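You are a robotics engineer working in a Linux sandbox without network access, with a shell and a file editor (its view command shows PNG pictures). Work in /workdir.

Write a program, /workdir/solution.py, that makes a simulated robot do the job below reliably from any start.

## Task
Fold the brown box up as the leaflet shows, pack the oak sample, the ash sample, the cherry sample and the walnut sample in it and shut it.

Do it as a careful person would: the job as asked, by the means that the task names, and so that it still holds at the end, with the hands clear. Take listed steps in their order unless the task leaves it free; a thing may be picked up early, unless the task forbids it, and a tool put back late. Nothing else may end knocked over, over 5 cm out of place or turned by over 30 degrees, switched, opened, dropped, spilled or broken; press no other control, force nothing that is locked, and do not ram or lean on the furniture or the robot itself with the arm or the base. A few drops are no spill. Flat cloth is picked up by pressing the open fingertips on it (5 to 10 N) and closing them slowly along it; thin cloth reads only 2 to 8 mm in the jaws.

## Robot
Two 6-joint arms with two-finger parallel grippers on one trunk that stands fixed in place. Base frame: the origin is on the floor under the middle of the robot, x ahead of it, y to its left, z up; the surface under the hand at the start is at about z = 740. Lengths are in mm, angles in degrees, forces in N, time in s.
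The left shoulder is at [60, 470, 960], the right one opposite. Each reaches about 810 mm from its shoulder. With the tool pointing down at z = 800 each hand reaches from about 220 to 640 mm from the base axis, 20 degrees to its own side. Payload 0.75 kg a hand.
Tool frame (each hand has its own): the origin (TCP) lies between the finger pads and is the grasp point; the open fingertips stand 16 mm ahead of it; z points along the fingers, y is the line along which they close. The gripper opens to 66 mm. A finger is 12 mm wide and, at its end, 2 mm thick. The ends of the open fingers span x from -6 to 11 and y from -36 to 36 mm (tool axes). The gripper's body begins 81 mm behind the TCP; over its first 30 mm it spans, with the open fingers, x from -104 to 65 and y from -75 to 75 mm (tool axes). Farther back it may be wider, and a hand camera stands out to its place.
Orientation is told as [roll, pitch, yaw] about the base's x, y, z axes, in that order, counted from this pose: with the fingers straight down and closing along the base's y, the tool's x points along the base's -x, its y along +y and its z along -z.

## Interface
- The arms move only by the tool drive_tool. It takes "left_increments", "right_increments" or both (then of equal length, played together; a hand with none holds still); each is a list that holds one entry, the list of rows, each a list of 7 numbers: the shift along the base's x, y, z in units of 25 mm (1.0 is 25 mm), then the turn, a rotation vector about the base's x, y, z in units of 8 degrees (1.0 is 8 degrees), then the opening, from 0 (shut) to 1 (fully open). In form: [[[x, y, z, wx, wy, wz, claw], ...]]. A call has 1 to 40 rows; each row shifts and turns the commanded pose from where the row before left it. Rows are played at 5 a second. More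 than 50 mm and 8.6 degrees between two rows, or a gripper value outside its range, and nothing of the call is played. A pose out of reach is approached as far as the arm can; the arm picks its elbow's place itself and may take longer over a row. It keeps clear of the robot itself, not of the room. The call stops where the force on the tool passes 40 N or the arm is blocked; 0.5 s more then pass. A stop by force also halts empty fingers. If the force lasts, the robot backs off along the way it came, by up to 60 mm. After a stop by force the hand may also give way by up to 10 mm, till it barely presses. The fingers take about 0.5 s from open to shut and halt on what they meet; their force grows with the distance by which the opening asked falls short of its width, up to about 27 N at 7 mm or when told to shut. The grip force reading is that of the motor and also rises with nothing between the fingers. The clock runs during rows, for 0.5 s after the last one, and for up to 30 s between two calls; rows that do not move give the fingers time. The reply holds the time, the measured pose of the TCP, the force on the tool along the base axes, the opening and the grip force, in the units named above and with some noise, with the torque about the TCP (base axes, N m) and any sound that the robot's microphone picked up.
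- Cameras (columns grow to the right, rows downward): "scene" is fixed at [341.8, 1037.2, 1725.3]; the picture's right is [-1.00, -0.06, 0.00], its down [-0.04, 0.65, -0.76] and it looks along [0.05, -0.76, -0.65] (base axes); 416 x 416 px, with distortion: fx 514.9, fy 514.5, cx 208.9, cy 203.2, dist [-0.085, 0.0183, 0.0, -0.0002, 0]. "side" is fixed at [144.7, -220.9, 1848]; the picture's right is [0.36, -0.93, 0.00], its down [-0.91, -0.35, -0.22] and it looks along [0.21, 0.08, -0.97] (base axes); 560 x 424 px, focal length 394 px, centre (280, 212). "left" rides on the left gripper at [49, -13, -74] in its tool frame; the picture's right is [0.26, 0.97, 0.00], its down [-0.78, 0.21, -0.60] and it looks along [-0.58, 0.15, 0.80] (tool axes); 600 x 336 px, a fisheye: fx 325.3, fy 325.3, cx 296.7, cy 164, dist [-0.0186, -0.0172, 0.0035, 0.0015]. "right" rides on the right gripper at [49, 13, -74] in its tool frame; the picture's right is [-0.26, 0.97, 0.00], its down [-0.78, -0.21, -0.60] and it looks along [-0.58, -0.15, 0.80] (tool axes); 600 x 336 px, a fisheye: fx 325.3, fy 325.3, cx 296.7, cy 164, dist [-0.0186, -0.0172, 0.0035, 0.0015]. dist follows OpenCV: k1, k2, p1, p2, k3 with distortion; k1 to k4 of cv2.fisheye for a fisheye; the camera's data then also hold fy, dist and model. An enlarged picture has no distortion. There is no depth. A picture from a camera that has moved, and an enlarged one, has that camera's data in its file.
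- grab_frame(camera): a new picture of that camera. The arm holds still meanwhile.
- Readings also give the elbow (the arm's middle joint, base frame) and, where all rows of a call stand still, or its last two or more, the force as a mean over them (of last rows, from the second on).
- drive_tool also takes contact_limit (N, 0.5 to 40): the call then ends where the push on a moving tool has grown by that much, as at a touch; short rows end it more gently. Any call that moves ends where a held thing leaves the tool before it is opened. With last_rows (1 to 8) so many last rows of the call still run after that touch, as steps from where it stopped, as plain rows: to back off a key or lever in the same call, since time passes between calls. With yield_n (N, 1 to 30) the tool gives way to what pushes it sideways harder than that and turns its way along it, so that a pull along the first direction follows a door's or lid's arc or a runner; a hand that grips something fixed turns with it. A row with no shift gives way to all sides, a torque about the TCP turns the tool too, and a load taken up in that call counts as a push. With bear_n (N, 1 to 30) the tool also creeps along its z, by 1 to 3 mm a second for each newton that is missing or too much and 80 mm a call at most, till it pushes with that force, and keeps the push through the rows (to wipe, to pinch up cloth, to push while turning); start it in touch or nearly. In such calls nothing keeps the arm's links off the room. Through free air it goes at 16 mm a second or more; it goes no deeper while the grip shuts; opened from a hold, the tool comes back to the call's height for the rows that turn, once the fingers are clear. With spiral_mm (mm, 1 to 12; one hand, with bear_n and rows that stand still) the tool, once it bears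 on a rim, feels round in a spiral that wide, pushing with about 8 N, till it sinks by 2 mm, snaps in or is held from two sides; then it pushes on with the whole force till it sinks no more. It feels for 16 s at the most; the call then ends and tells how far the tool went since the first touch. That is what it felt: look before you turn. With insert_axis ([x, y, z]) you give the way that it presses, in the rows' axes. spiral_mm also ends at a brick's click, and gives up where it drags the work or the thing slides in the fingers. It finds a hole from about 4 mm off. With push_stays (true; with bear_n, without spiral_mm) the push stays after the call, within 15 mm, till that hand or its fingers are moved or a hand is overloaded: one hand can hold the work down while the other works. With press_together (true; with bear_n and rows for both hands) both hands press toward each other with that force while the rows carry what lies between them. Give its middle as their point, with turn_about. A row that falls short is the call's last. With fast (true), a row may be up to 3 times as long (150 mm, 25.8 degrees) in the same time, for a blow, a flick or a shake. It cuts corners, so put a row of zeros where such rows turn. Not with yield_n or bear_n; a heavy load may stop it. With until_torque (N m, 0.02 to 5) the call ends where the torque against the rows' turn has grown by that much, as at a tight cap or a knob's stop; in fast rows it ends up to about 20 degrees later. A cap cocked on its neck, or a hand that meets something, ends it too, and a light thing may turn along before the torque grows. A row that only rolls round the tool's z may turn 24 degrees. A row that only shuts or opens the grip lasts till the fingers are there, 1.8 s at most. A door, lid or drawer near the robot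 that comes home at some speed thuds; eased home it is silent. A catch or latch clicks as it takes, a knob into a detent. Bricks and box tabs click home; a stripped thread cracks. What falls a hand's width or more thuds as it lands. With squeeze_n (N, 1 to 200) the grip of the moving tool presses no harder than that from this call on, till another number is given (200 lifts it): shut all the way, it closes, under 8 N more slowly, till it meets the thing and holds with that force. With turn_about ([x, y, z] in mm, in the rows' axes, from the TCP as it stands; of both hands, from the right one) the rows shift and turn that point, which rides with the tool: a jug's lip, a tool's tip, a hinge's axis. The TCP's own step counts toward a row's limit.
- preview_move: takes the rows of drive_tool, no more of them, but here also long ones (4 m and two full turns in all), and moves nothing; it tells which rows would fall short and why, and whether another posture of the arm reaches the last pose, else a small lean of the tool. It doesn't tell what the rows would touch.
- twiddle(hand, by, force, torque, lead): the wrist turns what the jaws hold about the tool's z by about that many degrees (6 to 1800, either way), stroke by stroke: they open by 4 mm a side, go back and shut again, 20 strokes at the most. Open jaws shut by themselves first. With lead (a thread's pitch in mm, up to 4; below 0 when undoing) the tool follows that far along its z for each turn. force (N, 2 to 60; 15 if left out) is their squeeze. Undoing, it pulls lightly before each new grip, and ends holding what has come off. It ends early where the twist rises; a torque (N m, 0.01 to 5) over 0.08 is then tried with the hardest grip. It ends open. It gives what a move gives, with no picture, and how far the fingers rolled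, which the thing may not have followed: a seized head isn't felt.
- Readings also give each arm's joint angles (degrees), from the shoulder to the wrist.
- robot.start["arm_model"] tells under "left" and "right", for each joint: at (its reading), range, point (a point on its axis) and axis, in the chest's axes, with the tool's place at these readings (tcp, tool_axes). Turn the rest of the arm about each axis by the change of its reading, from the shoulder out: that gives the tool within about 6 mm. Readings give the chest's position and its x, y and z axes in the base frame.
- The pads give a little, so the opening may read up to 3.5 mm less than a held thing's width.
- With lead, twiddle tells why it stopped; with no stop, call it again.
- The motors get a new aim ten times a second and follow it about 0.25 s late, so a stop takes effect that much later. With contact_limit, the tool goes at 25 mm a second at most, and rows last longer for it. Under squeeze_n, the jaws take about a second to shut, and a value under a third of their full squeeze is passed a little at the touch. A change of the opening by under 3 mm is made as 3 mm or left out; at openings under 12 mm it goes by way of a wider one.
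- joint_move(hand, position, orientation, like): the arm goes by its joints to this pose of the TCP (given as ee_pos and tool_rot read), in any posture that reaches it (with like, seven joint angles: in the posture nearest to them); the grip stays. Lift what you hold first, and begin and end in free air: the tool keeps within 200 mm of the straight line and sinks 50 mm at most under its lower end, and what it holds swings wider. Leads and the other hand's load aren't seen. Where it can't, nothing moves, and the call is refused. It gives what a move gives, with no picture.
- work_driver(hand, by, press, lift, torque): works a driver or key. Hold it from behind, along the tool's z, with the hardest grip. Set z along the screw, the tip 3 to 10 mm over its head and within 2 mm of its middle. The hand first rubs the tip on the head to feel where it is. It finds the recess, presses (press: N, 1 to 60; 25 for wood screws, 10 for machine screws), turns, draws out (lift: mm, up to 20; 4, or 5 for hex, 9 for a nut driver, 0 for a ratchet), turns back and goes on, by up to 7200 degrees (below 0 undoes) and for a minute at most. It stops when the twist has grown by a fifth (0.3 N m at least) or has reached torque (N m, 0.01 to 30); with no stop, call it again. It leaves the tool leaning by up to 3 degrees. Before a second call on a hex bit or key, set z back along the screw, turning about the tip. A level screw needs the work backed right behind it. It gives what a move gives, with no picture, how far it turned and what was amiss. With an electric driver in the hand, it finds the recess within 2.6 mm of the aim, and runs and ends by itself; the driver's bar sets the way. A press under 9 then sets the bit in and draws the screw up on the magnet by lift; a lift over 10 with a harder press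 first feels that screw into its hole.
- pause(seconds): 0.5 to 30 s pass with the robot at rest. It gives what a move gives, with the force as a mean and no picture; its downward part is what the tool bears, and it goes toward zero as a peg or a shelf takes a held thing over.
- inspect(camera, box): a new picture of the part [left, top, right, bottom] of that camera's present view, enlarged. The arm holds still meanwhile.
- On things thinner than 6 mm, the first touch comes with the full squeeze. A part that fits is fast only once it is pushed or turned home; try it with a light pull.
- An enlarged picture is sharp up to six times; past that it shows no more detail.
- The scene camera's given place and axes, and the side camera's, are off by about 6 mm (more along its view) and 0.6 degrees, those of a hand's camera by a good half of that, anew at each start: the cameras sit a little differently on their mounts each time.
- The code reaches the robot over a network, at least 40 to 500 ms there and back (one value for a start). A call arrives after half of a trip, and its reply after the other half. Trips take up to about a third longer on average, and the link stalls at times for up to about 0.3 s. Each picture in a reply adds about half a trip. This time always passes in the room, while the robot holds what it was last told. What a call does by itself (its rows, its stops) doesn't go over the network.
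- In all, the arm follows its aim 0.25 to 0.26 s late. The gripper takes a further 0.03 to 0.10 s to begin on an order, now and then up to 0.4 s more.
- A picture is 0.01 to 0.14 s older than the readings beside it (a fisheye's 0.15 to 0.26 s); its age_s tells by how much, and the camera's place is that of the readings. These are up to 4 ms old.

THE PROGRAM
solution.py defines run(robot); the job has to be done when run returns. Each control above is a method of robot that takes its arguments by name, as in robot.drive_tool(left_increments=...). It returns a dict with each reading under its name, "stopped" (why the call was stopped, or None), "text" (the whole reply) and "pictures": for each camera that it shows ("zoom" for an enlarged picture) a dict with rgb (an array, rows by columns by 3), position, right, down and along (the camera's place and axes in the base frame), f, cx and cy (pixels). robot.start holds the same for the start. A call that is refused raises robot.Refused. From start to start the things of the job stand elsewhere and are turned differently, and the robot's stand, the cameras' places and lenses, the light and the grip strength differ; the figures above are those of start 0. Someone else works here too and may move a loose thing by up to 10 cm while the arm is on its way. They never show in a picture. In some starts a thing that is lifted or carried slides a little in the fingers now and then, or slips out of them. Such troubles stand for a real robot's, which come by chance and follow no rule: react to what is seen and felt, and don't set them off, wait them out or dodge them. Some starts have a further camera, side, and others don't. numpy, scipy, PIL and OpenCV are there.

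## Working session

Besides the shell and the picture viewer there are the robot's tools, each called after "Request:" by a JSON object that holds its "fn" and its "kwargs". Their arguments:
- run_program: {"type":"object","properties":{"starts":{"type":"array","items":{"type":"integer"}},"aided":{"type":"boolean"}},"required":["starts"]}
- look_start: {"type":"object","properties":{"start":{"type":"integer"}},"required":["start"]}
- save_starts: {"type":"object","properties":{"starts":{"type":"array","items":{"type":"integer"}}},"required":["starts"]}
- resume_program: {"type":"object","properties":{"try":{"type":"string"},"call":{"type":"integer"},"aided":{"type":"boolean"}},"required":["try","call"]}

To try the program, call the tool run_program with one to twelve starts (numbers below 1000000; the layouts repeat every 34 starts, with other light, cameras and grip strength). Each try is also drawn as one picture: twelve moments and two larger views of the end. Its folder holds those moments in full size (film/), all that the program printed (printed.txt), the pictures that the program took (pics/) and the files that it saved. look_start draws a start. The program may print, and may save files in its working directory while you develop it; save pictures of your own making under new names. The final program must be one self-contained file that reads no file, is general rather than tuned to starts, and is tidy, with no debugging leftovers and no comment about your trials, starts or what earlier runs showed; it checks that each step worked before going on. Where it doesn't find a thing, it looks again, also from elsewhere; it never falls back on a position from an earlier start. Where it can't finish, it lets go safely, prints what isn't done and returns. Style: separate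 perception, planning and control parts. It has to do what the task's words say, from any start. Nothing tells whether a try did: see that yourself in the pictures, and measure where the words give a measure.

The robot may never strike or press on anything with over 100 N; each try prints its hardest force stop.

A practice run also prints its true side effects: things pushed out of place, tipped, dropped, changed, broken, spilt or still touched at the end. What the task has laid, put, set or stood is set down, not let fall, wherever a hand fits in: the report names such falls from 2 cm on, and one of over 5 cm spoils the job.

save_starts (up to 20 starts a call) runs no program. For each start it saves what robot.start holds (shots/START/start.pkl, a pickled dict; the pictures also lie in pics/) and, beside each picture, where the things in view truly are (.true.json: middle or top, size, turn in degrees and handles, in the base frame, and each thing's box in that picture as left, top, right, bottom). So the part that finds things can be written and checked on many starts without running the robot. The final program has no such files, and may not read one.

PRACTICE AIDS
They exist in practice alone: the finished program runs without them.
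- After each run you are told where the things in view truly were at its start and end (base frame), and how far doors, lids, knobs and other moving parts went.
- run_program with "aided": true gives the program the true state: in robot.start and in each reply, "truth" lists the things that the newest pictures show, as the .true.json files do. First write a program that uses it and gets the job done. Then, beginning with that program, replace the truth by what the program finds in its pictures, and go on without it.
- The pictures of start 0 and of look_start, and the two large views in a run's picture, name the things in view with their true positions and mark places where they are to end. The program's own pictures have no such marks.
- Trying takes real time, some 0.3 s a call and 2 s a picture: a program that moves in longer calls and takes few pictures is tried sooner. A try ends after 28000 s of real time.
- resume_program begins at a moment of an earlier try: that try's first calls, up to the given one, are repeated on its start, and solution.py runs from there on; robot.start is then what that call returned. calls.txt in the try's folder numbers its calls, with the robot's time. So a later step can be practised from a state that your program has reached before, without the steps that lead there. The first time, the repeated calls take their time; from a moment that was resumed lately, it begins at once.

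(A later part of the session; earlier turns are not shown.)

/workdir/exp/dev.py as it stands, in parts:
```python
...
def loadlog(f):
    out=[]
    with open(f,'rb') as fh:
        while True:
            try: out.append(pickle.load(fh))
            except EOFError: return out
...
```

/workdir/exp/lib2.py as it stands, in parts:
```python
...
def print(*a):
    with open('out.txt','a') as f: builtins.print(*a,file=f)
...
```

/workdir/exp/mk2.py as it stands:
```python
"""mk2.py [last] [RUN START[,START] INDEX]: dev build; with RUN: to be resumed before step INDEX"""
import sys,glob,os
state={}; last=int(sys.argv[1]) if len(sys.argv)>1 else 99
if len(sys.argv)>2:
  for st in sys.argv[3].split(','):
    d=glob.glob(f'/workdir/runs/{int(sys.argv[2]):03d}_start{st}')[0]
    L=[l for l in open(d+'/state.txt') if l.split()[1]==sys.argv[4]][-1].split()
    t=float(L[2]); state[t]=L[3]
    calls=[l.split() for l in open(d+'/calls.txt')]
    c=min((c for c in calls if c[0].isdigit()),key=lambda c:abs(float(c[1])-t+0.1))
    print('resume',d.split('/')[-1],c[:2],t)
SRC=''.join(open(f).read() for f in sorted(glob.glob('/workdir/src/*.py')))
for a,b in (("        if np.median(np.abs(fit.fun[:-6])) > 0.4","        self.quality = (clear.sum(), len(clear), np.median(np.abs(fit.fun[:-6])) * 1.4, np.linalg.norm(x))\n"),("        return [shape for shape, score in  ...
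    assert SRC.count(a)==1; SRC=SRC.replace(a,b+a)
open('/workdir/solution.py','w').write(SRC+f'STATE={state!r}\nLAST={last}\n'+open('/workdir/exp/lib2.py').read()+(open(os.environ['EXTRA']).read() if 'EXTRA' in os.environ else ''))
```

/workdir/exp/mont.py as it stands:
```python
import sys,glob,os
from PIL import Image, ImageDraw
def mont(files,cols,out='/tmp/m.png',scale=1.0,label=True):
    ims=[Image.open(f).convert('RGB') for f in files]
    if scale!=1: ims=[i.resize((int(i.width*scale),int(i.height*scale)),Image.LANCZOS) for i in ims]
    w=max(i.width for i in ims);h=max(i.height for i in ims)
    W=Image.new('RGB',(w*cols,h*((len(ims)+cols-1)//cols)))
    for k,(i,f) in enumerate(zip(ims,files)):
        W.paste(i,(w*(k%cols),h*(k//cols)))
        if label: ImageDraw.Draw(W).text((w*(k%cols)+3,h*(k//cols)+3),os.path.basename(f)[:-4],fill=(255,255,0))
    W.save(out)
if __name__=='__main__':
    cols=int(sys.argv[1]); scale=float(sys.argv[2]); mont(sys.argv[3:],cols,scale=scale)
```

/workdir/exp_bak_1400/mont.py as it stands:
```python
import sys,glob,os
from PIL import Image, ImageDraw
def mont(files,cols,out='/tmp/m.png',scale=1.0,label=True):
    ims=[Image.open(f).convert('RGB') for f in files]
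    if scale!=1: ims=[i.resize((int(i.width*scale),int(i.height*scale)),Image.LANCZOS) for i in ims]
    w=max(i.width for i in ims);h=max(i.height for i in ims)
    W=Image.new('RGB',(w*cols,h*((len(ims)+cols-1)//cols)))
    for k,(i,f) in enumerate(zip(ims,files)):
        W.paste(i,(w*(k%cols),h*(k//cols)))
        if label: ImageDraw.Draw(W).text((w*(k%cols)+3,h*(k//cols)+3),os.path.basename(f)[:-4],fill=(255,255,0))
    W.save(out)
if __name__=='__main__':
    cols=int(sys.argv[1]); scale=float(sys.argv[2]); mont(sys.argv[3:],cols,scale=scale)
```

View /workdir/runs/074_start557616/film.png

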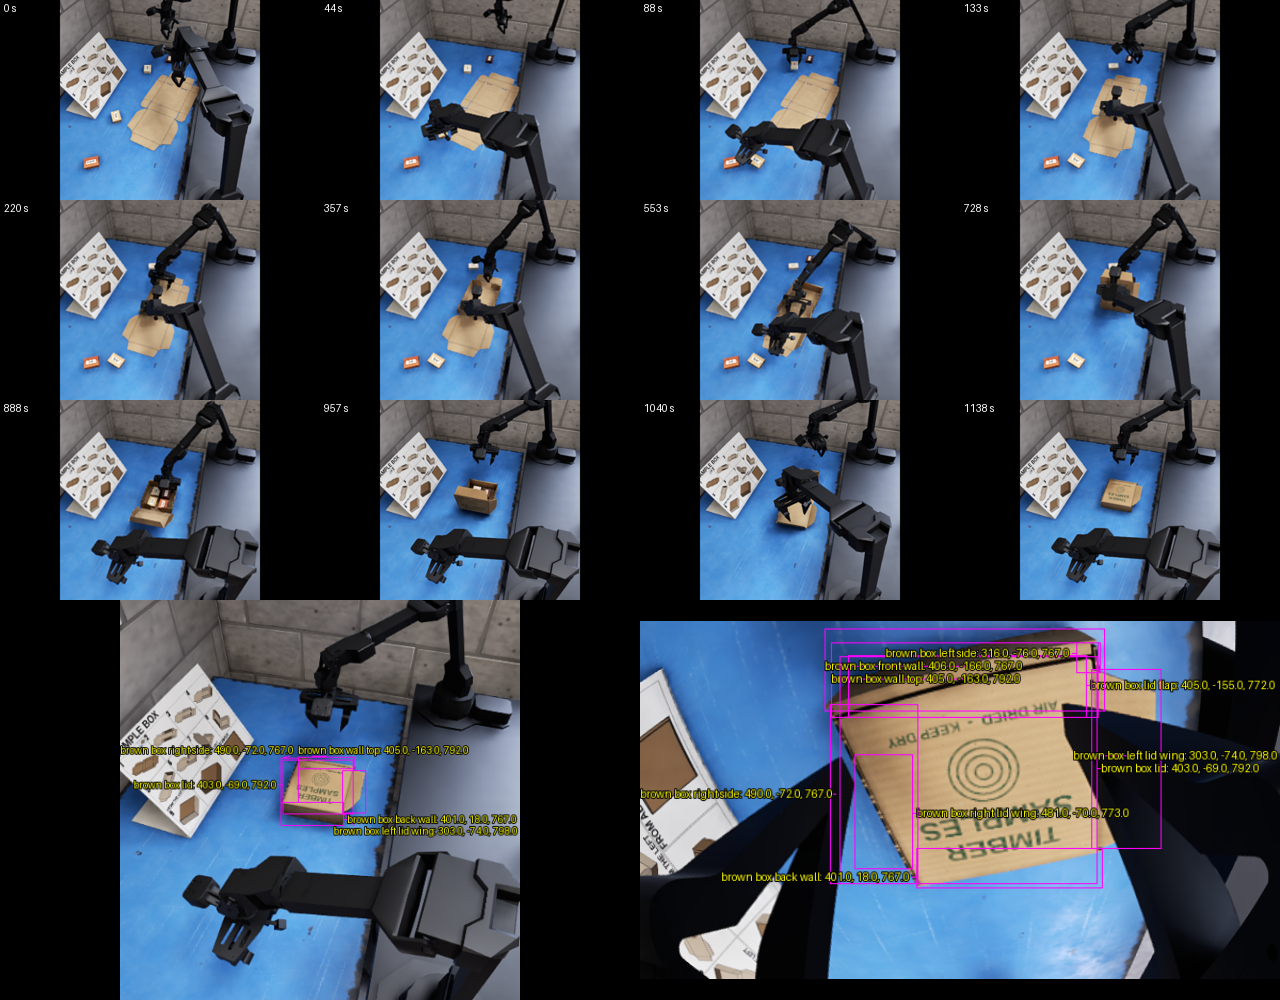

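```bash
cd /workdir && d=runs/074_start557616; for f in $d/pics/*.png; do b=$(basename $f .png); n=$((10#${b%%_*})); t=$(awk -v n=$n '$1==n{print $2}' $d/calls.txt); echo -n "$b@$t "; done; echo; d=runs/074_start540643; for f in $d/pics/*.png; do b=$(basename $f .png); n=$((10#${b%%_*})); t=$(awk -v n=$n '$1==n{print $2}' $d/calls.txt); echo -n "$b@$t "; done | tr ' ' '\n' | tail -16 | tr '\n' ' '
```

```text
000_left@ 000_right@ 000_scene@ 000_side@ 001_scene@0.1 002_side@0.2 003_left@0.4 004_right@0.5 006_left@4.3 007_right@4.5 010_left@8.7 011_right@14.6 014_left@18.7 015_right@18.8 017_left@21.9 018_right@22.0 021_left@24.9 022_right@25.1 024_left@25.4 025_right@31.1 026_scene@31.2 027_side@33.8 030_left@40.1 037_left@49.3 040_left@54.9 054_right@80.3 062_right@94.0 065_right@101.7 082_left@130.2 083_right@131.5 090_left@143.6 091_right@145.2 099_left@166.3 100_right@167.9 106_right@186.3 120_right@223.8 131_right@250.5 150_right@304.3 152_right@311.3 172_right@364.9 174_right@368.8 179_right@380.8 181_right@384.4 186_right@393.9 191_right@401.1 195_right@408.1 197_right@411.8 221_right@463.2 250_right@531.8 264_left@557.9 283_left@596.4 285_left@600.7 303_left@638.8 306_left@645.4 324_left@696.8 330_left@714.3 339_left@744.5 340_right@745.9 347_left@759.3 348_right@759.4 353_left@767.0 358_left@779.8 360_left@781.9 364_left@790.8 373_left@809.6 379_left@818.3 391_right@843.2 392_scene@843.3 393_side@848.6 394_right@849.6 397_left@855.2 405_left@873.4 417_right@893.5 424_right@905.9 432_left@926.3 443_left@948.8 452_right@965.1 461_right@991.2 473_right@1018.5 476_right@1027.3 477_scene@1027.4 478_side@1027.6 479_right@1028.1 494_left@1053.1 495_right@1055.9 496_scene@1056.0 499_right@1062.9 500_scene@1063.0 501_side@1063.2 502_right@1063.3 529_right@1137.0 530_scene@1137.2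 531_side@1137.3 532_right@1137.4 533_scene@1137.8 540_left@ 541_right@ 542_scene@ 549_left@ 550_right@ 553_right@ 554_scene@ 555_side@ 556_right@ 584_right@ 585_scene@ 586_side@ 587_right@ 
147_right@312.8 149_right@316.6 154_right@330.2 159_right@339.5 163_right@346.4 166_right@350.5 191_right@395.2 225_left@456.0 226_right@457.2 227_scene@459.1 233_left@473.9 234_right@475.3 235_scene@476.3 268_left@ 269_right@ 270_scene@ 
```

```bash
cd /workdir && d=runs/074_start557616/pics; python3 exp/mont.py 3 0.72 $d/{264_left,283_left,285_left,303_left,306_left,324_left,330_left,339_left,347_left,353_left,358_left,360_left}.png
```

```text
(no output)
```

View /tmp/m.png

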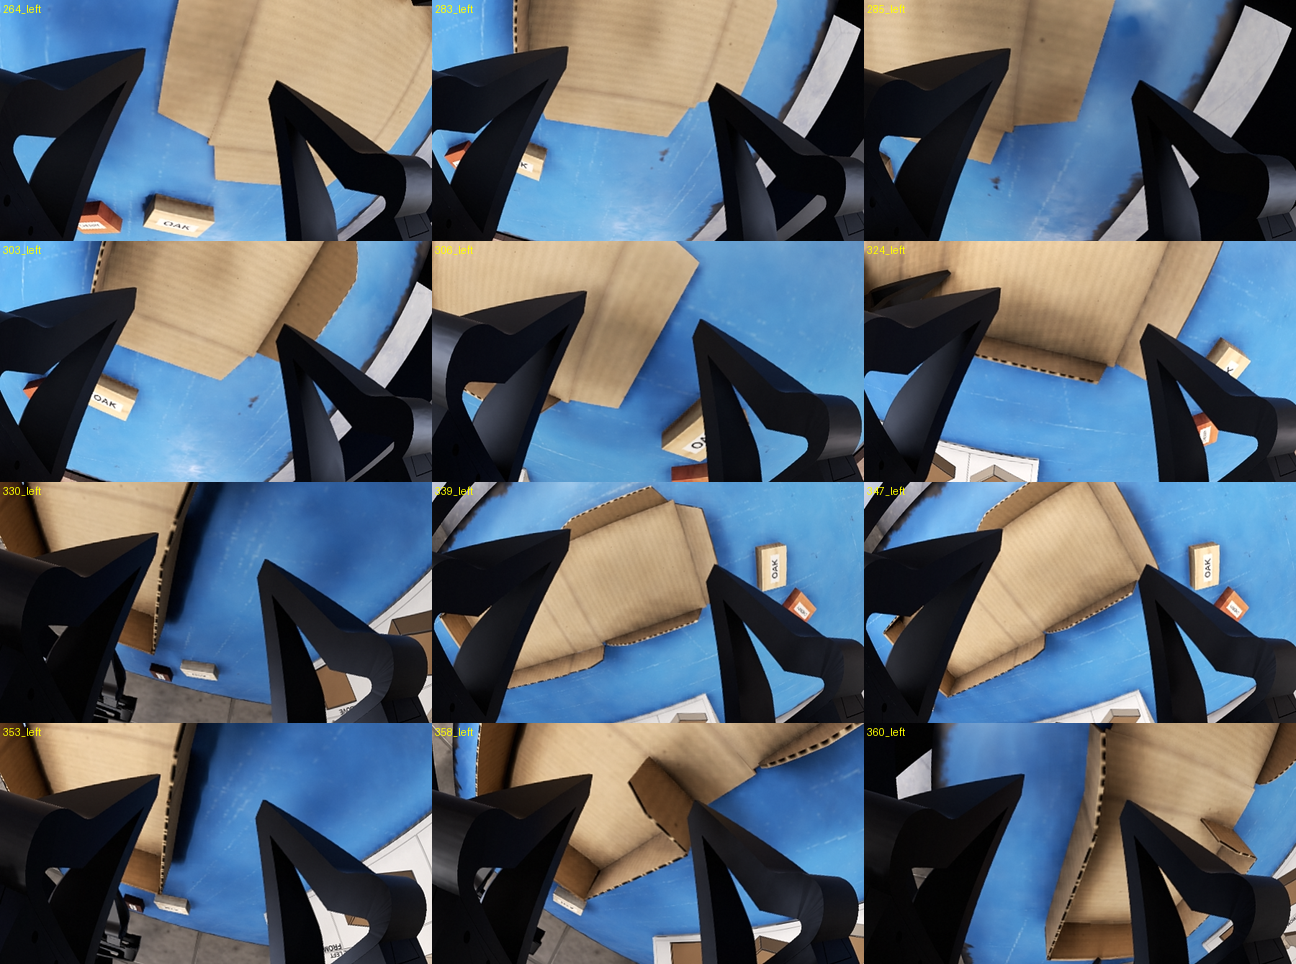

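```bash
cd /workdir && cat log.sh; ./log.sh 73 599255 11 13 | cut -c1-170
```

```text
# log.sh RUN START FROM TO [exclude]
awk -v a=$3 -v b=$4 '/^== /{s=$2} s>=a&&s<=b' /workdir/runs/$(printf %03d $1)_start$2/out.txt | grep -v "${5:-^xxx}" | sed 's/\b[lr]s=\(89\|90\)//g; s/\b[lr]fe=\(89\|90\)//g; s/\b[lr]be=-\?[0-3]\b//g; s/  */ /g; s/\[ /[/g' | cut -c1-${W:-170}
== 11 folding the far wing real 547 oak[487, 379, 750]-68/0 ash[485, -392, 750]10/0 che[409, 467, 750]179/0 wal[362, -437, 750]-137/0
406 lift<hold L[-2 75 29] e[-2 0 -4] F[4 -3 -4] w49 wt=89 iw=91 fw=89 lbe=-12 rbe=-37 B(-7,7,0) 
412 hold<crease_lid L[12 492 127] e[-1 2 -3] F[4 -2 -1] w64 wt=89 iw=91 fw=89 rbe=-37 B(-7,7,0) 
419 hold<crease_lid R[1 150 27] e[1 -0 2] F[-3 -5 2] w51 lbe=-12 rbe=-37 iw=91 B(-7,7,0) 
420 hold<crease_lid R[-0 151 6] e[-0 1 -0] F[-3 -4 2] w51 lbe=-12 rbe=-37 iw=91 B(-7,7,0) 
422 hold<crease_lid R[-1 150 -0] e[-1 -0 -3] F[-6 -8 27] w51 lbe=-12 rbe=-37 iw=91 B(-7,7,0) 
427 nip<fold_up L[74 243 44] e[-0 -2 1] F[-2 1 2] w55 lbe=-12 rbe=-37 iw=91 B(-7,7,0) 
 missing left 0.012 | 
 see left True [104. 134. 0.1 1.5] [397.4 -66.8 1.8] [-2. 3.4 0.3] B(-5,4,0)
429 nip<fold_up L[75 245 9] e[1 -0 2] F[-1 -0 2] w55 lbe=-12 rbe=-37 iw=91 B(-5,4,0) 
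430 settle<nip L[74 245 7] e[0 0 -0] F[-2 1 1] w55 lbe=-12 rbe=-37 iw=91 B(-5,4,0) 
432 nip<fold_up L[68 246 2] e[2 1 -1] F[15 -3 3] w56 lbe=-12 rbe=-37 iw=91 B(-5,4,0) 
433 nip<fold_up L[69 246 3] e[2 1 -0] F[6 5 22] w56 lbe=-12 rbe=-37 iw=91 B(-5,4,0) 
439 grip<nip L[70 246 2] e[3 1 -1] F[10 1 25] w53 lbe=-12 rbe=-37 iw=91 B(-5,4,0) 
446 roll<nip L[70 247 2] e[3 2 -1] F[19 -5 18] w50 rlw=35 lbe=-12 rbe=-37 iw=91 B(-5,4,0) 
449 nip<fold_up L[67 247 5] e[-0 2 0] F[-4 3 0] w66 rlw=13 lbe=-12 rbe=-37 iw=91 B(-4,4,0) 
450 sweep<fold_up L[124 247 2] e[2 2 2] F[12 -2 6] w65 rlw=13 lbe=-12 rbe=-37 iw=91 B(-4,4,0) 
453 sweep<fold_up L[58 245 19] e[3 0 2] F[3 -1 5] w66 rlw=144 lbe=-12 rbe=-37 iw=91 B(-4,5,1) 
455 sweep<fold_up L[51 245 6] e[-1 0 -4] F[3 0 4] w66 rlw=172 lbe=-12 rbe=-37 iw=91 B(-3,5,1) 
456 sweep<fold_up L[51 246 6] e[-1 1 -3] F[3 -1 7] w66 rlw=172 lbe=-12 rbe=-37 iw=91 B(-3,5,1) 
457 sweep<fold_up L[51 246 6] e[-1 1 -2] F[2 1 8] w66 rlw=172 lbe=-12 rbe=-37 iw=91 B(-3,5,1) 
458 sweep<fold_up L[51 246 6] e[-0 1 -1] F[1 1 11] w66 rlw=172 lbe=-12 rbe=-37 iw=91 B(-3,5,1) 
463 sweep<fold_up L[51 246 6] e[-0 1 -1] F[1 1 10] w66 rlw=172 lbe=-12 rbe=-37 iw=91 B(-3,5,1) 
465 sweep<fold_up L[80 248 29] e[-2 3 -3] F[-3 2 1] w66 rlw=103 lbe=-12 rbe=-37 iw=91 B(-3,5,1) 
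466 lift<sweep L[80 248 82] e[-3 3 -5] F[1 0 -2] w66 rlw=103 lbe=-12 rbe=-37 iw=91 B(-3,5,1) 
468 withdraw<fold_up L[16 247 98] e[-2 2 -5] F[4 -4 -1] w66 lbe=-12 rbe=-37 rlw=103 iw=91 B(-3,5,1) 
 missing left 0.013 | 
 see left True [81. 107. 0.1 1.5] [399.1 -64.9 2.9] [1.7 1.9 1.1] B(-5,3,0)
 fitting [{'wing+': 102}, {'wing+': 104}] | lbe=-12 rbe=-37 rlw=103 iw=91
== 12 folding the near wing real 603 oak[487, 379, 750]-68/0 ash[485, -392, 750]10/0 che[409, 467, 750]179/0 wal[362, -437, 750]-137/0
472 nip<fold_up L[-78 247 38] e[-4 2 -5] F[-1 2 1] w58 lbe=-12 rbe=-37 rlw=103 iw=91 B(-5,3,0) 
 missing left 0.000 | 
 see left True [51. 83. 0.2 0.6] [400.6 -64.4 3.2] [1.5 0.4 0.3] B(-6,3,-0)
475 nip<fold_up L[-73 245 7] e[1 -0 -0] F[-0 0 2] w58 lbe=-12 rbe=-37 rlw=103 iw=91 B(-6,3,-0) 
476 nip<fold_up L[-66 247 2] e[-0 2 -1] F[-12 4 13] w56 lbe=-12 rbe=-37 rlw=103 iw=91 B(-6,3,-0) 
478 nip<fold_up L[-66 247 2] e[1 2 -1] F[-11 -1 27] w56 lbe=-12 rbe=-37 rlw=103 iw=91 B(-6,3,-0) 
484 grip<nip L[-66 247 2] e[1 2 -1] F[-11 -1 29] w56 lbe=-12 rbe=-37 rlw=103 iw=91 B(-6,3,-0) 
490 roll<nip L[-63 247 1] e[4 2 -2] F[-12 3 26] w53 llw=38 lbe=-12 rbe=-37 rlw=103 iw=91 B(-6,3,-0) 
492 nip<fold_up L[-64 244 5] e[3 -1 0] F[3 -3 -4] w66 llw=14 lbe=-12 rbe=-37 rlw=103 iw=91 B(-6,3,-0) 
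494 sweep<fold_up L[-120 244 2] e[2 -1 2] F[-13 5 12] w65 llw=14 lbe=-12 rbe=-37 rlw=103 iw=91 B(-6,3,-0) 
497 sweep<fold_up L[-50 245 18] e[5 -0 1] F[-3 2 6] w66 llw=148 lbe=-12 rlw=103 rbe=-37 iw=91 B(-7,4,-1) 
498 sweep<fold_up L[-50 245 11] e[3 0 1] F[-1 2 7] w66 llw=160 lbe=-12 rlw=103 rbe=-37 iw=91 B(-7,4,-1) 
500 sweep<fold_up L[-49 245 10] e[3 0 1] F[-2 3 7] w66 llw=162 lbe=-12 rlw=102 rbe=-37 iw=91 B(-7,4,-1) 
501 sweep<fold_up L[-49 245 9] e[3 0 0] F[0 2 6] w66 llw=166 lbe=-12 rlw=102 rbe=-37 iw=91 B(-7,4,-1) 
502 sweep<fold_up L[-49 245 8] e[3 0 0] F[1 1 6] w66 llw=168 lbe=-12 rlw=102 rbe=-37 iw=91 B(-7,4,-1) 
507 sweep<fold_up L[-49 245 7] e[3 0 0] F[0 2 6] w66 llw=168 lbe=-12 rlw=102 rbe=-37 iw=91 B(-7,4,-1) 
508 sweep<fold_up L[-86 244 31] e[-3 -1 -1] F[3 -3 -3] w66 llw=100 lbe=-12 rbe=-37 rlw=102 iw=91 B(-7,4,-1) 
510 lift<sweep L[-88 244 87] e[-5 -1 -1] F[1 -0 -4] w66 llw=100 lbe=-12 rbe=-37 rlw=102 iw=91 B(-7,4,-1) 
512 withdraw<fold_up L[-22 245 101] e[-4 -0 -1] F[-4 3 0] w66 lbe=-12 rbe=-37 rlw=102 llw=100 iw=91 B(-7,4,-1) 
 missing left 0.026 | 
 see left True [75. 99. 0.1 1.4] [401.4 -64.8 1.9] [0.9 -0.4 -1.3] B(-8,4,0)
 fitting [{'wing-': 100}, {'wing-': 100}] | lbe=-12 rbe=-37 rlw=102 llw=100 iw=91
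== 13 folding the flap real 643 oak[487, 379, 750]-68/0 ash[485, -392, 750]10/0 che[409, 467, 750]179/0 wal[362, -437, 750]-137/0
518 nip<fold_up L[-4 310 41] e[-4 -1 -2] F[-0 0 1] w51 lbe=-12 rbe=-37 rlw=102 llw=100 iw=91 B(-8,4,0) 
 missing left 0.000 | 
 see left True [49. 71. 0.1 0.8] [400.3 -63.3 1.6] [-1.2 1.5 -0.3] B(-7,2,0)
520 nip<fold_up L[-0 312 8] e[-0 -0 1] F[-0 -1 2] w51 lbe=-12 rbe=-37 rlw=102 llw=100 iw=91 B(-7,2,0) 
522 nip<fold_up L[-2 303 2] e[-2 -0 -1] F[-3 11 8] w52 lbe=-12 rbe=-37 rlw=102 llw=100 iw=91 B(-7,2,0) 
524 nip<fold_up L[-2 304 2] e[-2 -1 -1] F[-0 9 25] w52 lbe=-12 rbe=-37 rlw=102 llw=100 iw=91 B(-7,2,0) 
529 grip<nip L[-2 304 2] e[-2 -1 -1] F[-1 12 27] w51 lbe=-12 rbe=-37 rlw=102 llw=100 iw=91 B(-7,2,0) 
535 roll<nip L[-2 301 2] e[-2 -3 -1] F[-4 13 26] w49 lf=34 lbe=-12 rbe=-37 llw=100 rlw=102 iw=91 B(-7,1,0) 
538 nip<fold_up L[2 304 6] e[2 -0 1] F[2 -4 -4] w66 lf=12 lbe=-12 rbe=-37 rlw=102 llw=100 iw=91 B(-7,1,0) 
540 sweep<fold_up L[2 354 3] e[2 0 3] F[-3 12 12] w65 lf=12 lbe=-12 rbe=-37 rlw=102 llw=100 iw=91 B(-7,1,0) 
542 sweep<fold_up L[0 312 35] e[0 -4 3] F[-2 6 3] w66 lf=92 lbe=-12 llw=100 rlw=102 rbe=-37 iw=91 B(-7,1,0) 
544 sweep<fold_up L[-0 310 30] e[-0 0 -1] F[-3 7 4] w66 lf=96 llw=100 rlw=102 lbe=-12 rbe=-37 iw=91 B(-7,1,0) 
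545 sweep<fold_up L[-0 308 30] e[-0 -1 -1] F[-4 7 2] w66 lf=100 llw=100 rlw=102 lbe=-12 rbe=-37 iw=91 B(-7,1,0) 
546 sweep<fold_up L[-0 308 30] e[-0 0 -1] F[-3 6 4] w66 lf=101 llw=100 rlw=102 lbe=-12 rbe=-37 iw=91 B(-7,1,0) 
547 sweep<fold_up L[-0 307 30] e[-0 0 -1] F[-3 6 3] w66 lf=103 llw=100 rlw=102 lbe=-12 rbe=-37 iw=91 B(-7,1,0) 
548 sweep<fold_up L[-0 307 30] e[-0 -0 -1] F[-2 6 4] w66 lf=104 llw=100 rlw=102 lbe=-12 rbe=-37 iw=91 B(-7,1,0) 
550 sweep<fold_up L[2 343 20] e[2 4 -2] F[3 -2 -1] w66 lf=58 lbe=-12 rbe=-37 rlw=102 llw=100 iw=91 B(-7,1,0) 
551 lift<sweep L[0 344 75] e[0 5 -2] F[0 -0 -3] w66 lf=58 lbe=-12 rbe=-37 rlw=102 llw=100 iw=91 B(-7,1,0) 
553 withdraw<fold_up L[0 279 90] e[0 5 -2] F[-4 4 -0] w66 lbe=-12 rbe=-37 lf=58 rlw=102 llw=100 iw=91 B(-7,1,0) 
 missing left 0.000 | 
 see left True [64. 123. 0.1 0.5] [400.8 -64.7 1.7] [0.5 -1.4 0.1] B(-8,3,0)
 fitting [{'flap': 56}, {'flap': 60}] | lbe=-12 rbe=-37 rlw=102 lf=58 llw=100 iw=91
```

```bash
cd /workdir && cat > exp/forces.py <<'E'
"""forces.py RUN..: per step, highest force reading of the holding / working arm"""
exec(open('/workdir/exp/dev.py').read())
for run in sys.argv[1:]:
  for d in sorted(glob.glob(f'/workdir/runs/{int(run):03d}_*')):
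    T=[(int(l.split()[1]),float(l.split()[2])) for l in open(d+'/state.txt')]
    H={};W={}
    for A,r,s in loadlog(d+'/log.pkl'):
        k=max([i for i,t in T if t<r['clock']],default=0)
        for h,a in A.items():
            f=np.linalg.norm(r[h+'_contact_force']); D=W if a['moved'] else H
            D[k]=max(D.get(k,0),f)
    print(d.split('start')[1].ljust(7),' '.join(f'{H.get(k,0):2.0f}/{W.get(k,0):2.0f}' for k in list(range(3,17))+[max(W)]))
E
python3 exp/forces.py 73
```

```text
116025  31/30 29/32 26/ 7 26/ 6 25/13 28/35 26/29 27/32 31/30 27/31 26/34 22/23 21/ 7 20/20 27/25
330749  30/29 29/33 26/ 6 26/ 5 27/13 28/30 27/27 22/32 30/27 28/33 26/34 19/18 19/ 8 19/18 27/26
387778  34/33 32/31 29/ 6 28/ 3 28/13 29/29 30/29 22/30 29/25 27/32 25/34 19/18 19/ 8 20/19 25/26
472271  34/33 32/29 29/ 4 29/ 5 29/10 30/32 31/28 31/35 33/30 29/31 28/33 19/17 17/ 7 21/21 25/22
503852  33/33 31/33 27/ 6 27/ 6 27/14 28/29 28/27 22/31 29/26 27/31 25/30 20/19 19/ 5 19/19 25/24
504597  36/34 33/35 29/ 6 29/ 5 29/14 31/31 31/29 24/33 32/30 28/31 27/33 18/18 18/ 8 22/21 22/23
520952  34/33 30/30 26/ 6 26/ 3 27/11 28/33 28/28 20/33 30/27 26/31 25/29 16/17 16/10 19/18 24/24
583100  32/30 30/30 26/ 5 26/ 5 27/14 27/31 28/28 28/28 30/27 27/32 25/26 17/16 17/ 8 18/19 22/22
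599255  32/32 30/29 27/ 6 27/ 3 27/15 28/33 29/26 22/31 30/28 27/31 26/29 15/18 16/ 8 20/18 22/22
630378  31/31 28/31 25/ 7 25/ 6 25/17 26/32 28/28 27/30 29/30 26/30 25/30 20/18 20/10 19/18 21/21
70706   31/31 29/34 26/ 7 25/ 5 26/13 27/30 28/30 21/33 28/29 26/35 25/32 22/22 21/ 9 21/21 23/22
887228  33/31 31/32 27/ 6 27/ 6 27/13 28/30 29/25 29/30 30/30 25/33 25/32 20/20 19/ 8 21/21 26/26
```

```bash
cd /workdir && python3 exp/mk2.py 13; d=runs/074_start540643/pics; python3 exp/mont.py 3 0.6 $d/{166_right,191_right,225_left,226_right,233_left,234_right}.png; sed -n 166,197p runs/074_start540643/calls.txt | awk '{printf "%s:%s%s ",$1,$2,($4=="grab_frame"?"G":"")}'
```

```text
166:350.5 167:351.5 168:353.8 169:356.6 170:358.8 171:360.0 172:361.3 173:362.4 174:363.4 175:364.2 176:365.5 177:367.9 178:369.7 179:372.5 180:376.6 181:378.2 182:379.2 183:380.9 184:382.7 185:383.9 186:385.8 187:391.0 188:394.7 189:394.8G 190:395.0G 191:395.2G 192:400.5 193:401.8 194:404.4 195:406.0 196:410.1 197:410.2G 
```

View /tmp/m.png

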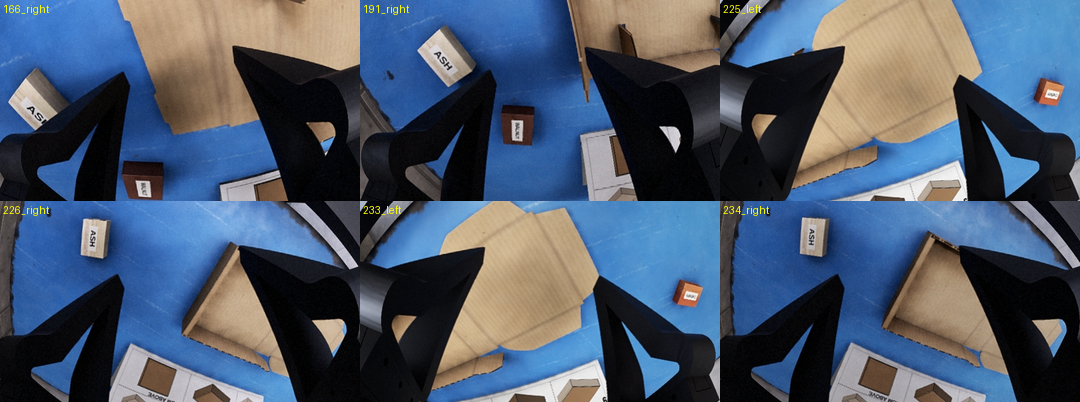

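Request:
{"fn": "run_program", "kwargs": {"starts": [540643,557616], "aided": true}}

```text
start 540643: the program ran to its end; ended at 552 s after 266 calls; force stops 0; side effects: sample box lid is still touched; picture: runs/075_start540643/film.png
truly, at the start (base frame, mm): brown box middle [366.0, -12.0, 741.0], turned -4.0 degrees; oak sample middle [249.0, 384.0, 750.0], turned 12.0 degrees; brown box inside top [366.0, -10.0, 743.0], turned -4.0 degrees; ash sample middle [355.0, -348.0, 750.0], turned 64.0 degrees; cherry sample middle [621.0, 335.0, 750.0], turned -127.0 degrees; walnut sample middle [545.0, -318.0, 750.0], turned -18.0 degrees; brown box lid middle [383.0, 216.0, 741.0], turned to 0.0 degrees (shut 90.0, open 0.0); brown box back wall middle [375.0, 105.0, 741.0], turned to -0.0 degrees (shut 90.0, open 0.0); brown box left lid wing middle [282.0, 227.0, 741.0], turned to 0.0 degrees (shut 90.0, open 0.0); brown box right lid wing middle [485.0, 212.0, 741.0], turned to 0.0 degrees (shut 90.0, open 0.0); brown box inner wall middle [353.0, -184.0, 741.0], turned to 0.0 degrees (shut 90.0, open 0.0); brown box left back ear middle [263.0, 113.0, 741.0], turned to 0.0 degrees (shut 90.0, open 0.0); brown box right back ear middle [486.0, 96.0, 741.0], turned to 0.0 degrees (shut 90.0, open 0.0); brown box wall top middle [355.0, -156.0, 741.0], turned to -0.0 degrees (shut 90.0, open 0.0); brown box front wall middle [357.0, -128.0, 741.0], turned to -0.0 degrees (shut 90.0, open 0.0); brown box lid flap middle [391.0, 323.0, 741.0], turned to 0.0 degrees (shut 90.0, open 0.0)
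truly, at the end (base frame, mm): brown box middle [393.0, -65.0, 742.0], turned -1.0 degrees; oak sample middle [311.0, 427.0, 750.0], turned 12.0 degrees; brown box inside top [393.0, -63.0, 743.0], turned -1.0 degrees; ash sample middle [410.0, -372.0, 750.0], turned 16.0 degrees; cherry sample middle [572.0, 424.0, 750.0], turned -126.0 degrees; walnut sample middle [545.0, -318.0, 750.0], turned -18.0 degrees; brown box back wall middle [394.0, 52.0, 741.0], turned to -0.2 degrees (shut 90.0, open 0.0); brown box lid middle [395.0, 163.0, 741.0], turned to 0.2 degrees (shut 90.0, open 0.0); brown box left back ear middle [300.0, 52.0, 766.0], turned to -14.6 degrees (shut 90.0, open 0.0); brown box right back ear middle [488.0, 49.0, 766.0], turned to -15.6 degrees (shut 90.0, open 0.0); brown box lid flap middle [396.0, 261.0, 759.0], turned to 55.7 degrees (shut 90.0, open 0.0); brown box right lid wing middle [473.0, 166.0, 761.0], turned to 102.4 degrees (shut 90.0, open 0.0); brown box left lid wing middle [317.0, 168.0, 761.0], turned to 101.9 degrees (shut 90.0, open 0.0); brown box left side middle [306.0, -64.0, 767.0], turned to 89.6 degrees (shut 90.0, open 0.0); brown box right side middle [479.0, -66.0, 767.0], turned to 89.3 degrees (shut 90.0, open 0.0); brown box inner wall middle [392.0, -150.0, 767.0], turned to 90.0 degrees (shut 90.0, open 0.0)
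truly, parts that move: brown box lid turns from 90 (shut) to 0 (open) degrees: 0 at the start, -0.6 to 0.2 on the way, 0.2 at the end; brown box back wall turns from 90 (shut) to 0 (open) degrees: -0 at the start, -0.3 to 0.5 on the way, -0.2 at the end; brown box left lid wing turns from 90 (shut) to 0 (open) degrees: 0 at the start, 0 to 172 on the way, 101.9 at the end; brown box right lid wing turns from 90 (shut) to 0 (open) degrees: 0 at the start, 0 to 172 on the way, 102.4 at the end; brown box inner wall turns from 90 (shut) to 0 (open) degrees: 0 at the start, -0.1 to 111.5 on the way, 90 at the end; brown box left back ear turns from 90 (shut) to 0 (open) degrees: 0 at the start, -33.6 to 0.2 on the way, -14.6 at the end; brown box right back ear turns from 90 (shut) to 0 (open) degrees: 0 at the start, -36 to 0.2 on the way, -15.6 at the end; brown box wall top turns from 90 (shut) to 0 (open) degrees: -0 at the start, -0 to 110.6 on the way, 89.2 at the end

start 557616: the program ran to its end; ended at 613 s after 294 calls; force stops 0; side effects: sample box lid is still touched; picture: runs/075_start557616/film.png
truly, at the start (base frame, mm): brown box middle [340.0, -103.0, 741.0], turned -12.0 degrees; oak sample middle [594.0, 124.0, 750.0], turned 124.0 degrees; brown box inside top [340.0, -101.0, 743.0], turned -12.0 degrees; ash sample middle [544.0, -293.0, 750.0], turned -76.0 degrees; cherry sample middle [605.0, 392.0, 750.0], turned -151.0 degrees; walnut sample middle [423.0, -435.0, 750.0], turned 93.0 degrees; brown box right front ear middle [426.0, -240.0, 741.0], turned to -0.0 degrees (shut 90.0, open 0.0); brown box left back ear middle [254.0, 33.0, 741.0], turned to 0.0 degrees (shut 90.0, open 0.0); brown box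 wall top middle [311.0, -245.0, 741.0], turned to -0.0 degrees (shut 90.0, open 0.0); brown box inner wall middle [305.0, -272.0, 741.0], turned to 0.0 degrees (shut 90.0, open 0.0); brown box front wall middle [316.0, -217.0, 741.0], turned to -0.0 degrees (shut 90.0, open 0.0); brown box left lid wing middle [287.0, 144.0, 741.0], turned to 0.0 degrees (shut 90.0, open 0.0); brown box back wall middle [363.0, 12.0, 741.0], turned to -0.0 degrees (shut 90.0, open 0.0); brown box lid middle [386.0, 121.0, 741.0], turned to 0.0 degrees (shut 90.0, open 0.0); brown box right side middle [449.0, -125.0, 741.0], turned to 0.0 degrees (shut 90.0, open 0.0); brown box left side middle [231.0, -80.0, 741.0], turned to 0.0 degrees (shut 90.0, open 0.0)
truly, at the end (base frame, mm): brown box middle [405.0, -65.0, 742.0], turned 0.0 degrees; oak sample middle [552.0, 316.0, 750.0], turned 127.0 degrees; brown box inside top [405.0, -64.0, 743.0], turned 0.0 degrees; ash sample middle [515.0, -332.0, 750.0], turned -163.0 degrees; cherry sample middle [605.0, 392.0, 750.0], turned -151.0 degrees; walnut sample middle [423.0, -435.0, 750.0], turned 93.0 degrees; brown box back wall middle [406.0, 51.0, 741.0], turned to -0.2 degrees (shut 90.0, open 0.0); brown box lid middle [406.0, 163.0, 741.0], turned to 0.2 degrees (shut 90.0, open 0.0); brown box right back ear middle [499.0, 50.0, 766.0], turned to -12.8 degrees (shut 90.0, open 0.0); brown box left back ear middle [314.0, 51.0, 766.0], turned to -10.3 degrees (shut 90.0, open 0.0); brown box right lid wing middle [484.0, 166.0, 761.0], turned to 102.4 degrees (shut 90.0, open 0.0); brown box lid flap middle [407.0, 260.0, 759.0], turned to 57.3 degrees (shut 90.0, open 0.0); brown box left lid wing middle [327.0, 167.0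, 761.0], turned to 97.2 degrees (shut 90.0, open 0.0); brown box right side middle [492.0, -66.0, 767.0], turned to 89.1 degrees (shut 90.0, open 0.0); brown box left side middle [318.0, -65.0, 767.0], turned to 89.1 degrees (shut 90.0, open 0.0); brown box inner wall middle [404.0, -150.0, 767.0], turned to 91.1 degrees (shut 90.0, open 0.0)
truly, parts that move: brown box right front ear turns from 90 (shut) to 0 (open) degrees: -0 at the start, -30.5 to 151.5 on the way, 89.6 at the end; brown box left back ear turns from 90 (shut) to 0 (open) degrees: 0 at the start, -25.8 to 0.4 on the way, -10.3 at the end; brown box wall top turns from 90 (shut) to 0 (open) degrees: -0 at the start, -0 to 108.8 on the way, 88.1 at the end; brown box inner wall turns from 90 (shut) to 0 (open) degrees: 0 at the start, -0.2 to 108.4 on the way, 91.1 at the end; brown box front wall turns from 90 (shut) to 0 (open) degrees: -0 at the start, -0.2 to 90.5 on the way, 89.4 at the end; brown box left lid wing turns from 90 (shut) to 0 (open) degrees: 0 at the start, 0 to 165.3 on the way, 97.2 at the end; brown box back wall turns from 90 (shut) to 0 (open) degrees: -0 at the start, -0.2 to 1 on the way, -0.2 at the end; brown box lid turns from 90 (shut) to 0 (open) degrees: 0 at the start, -0.6 to 0.2 on the way, 0.2 at the end
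```

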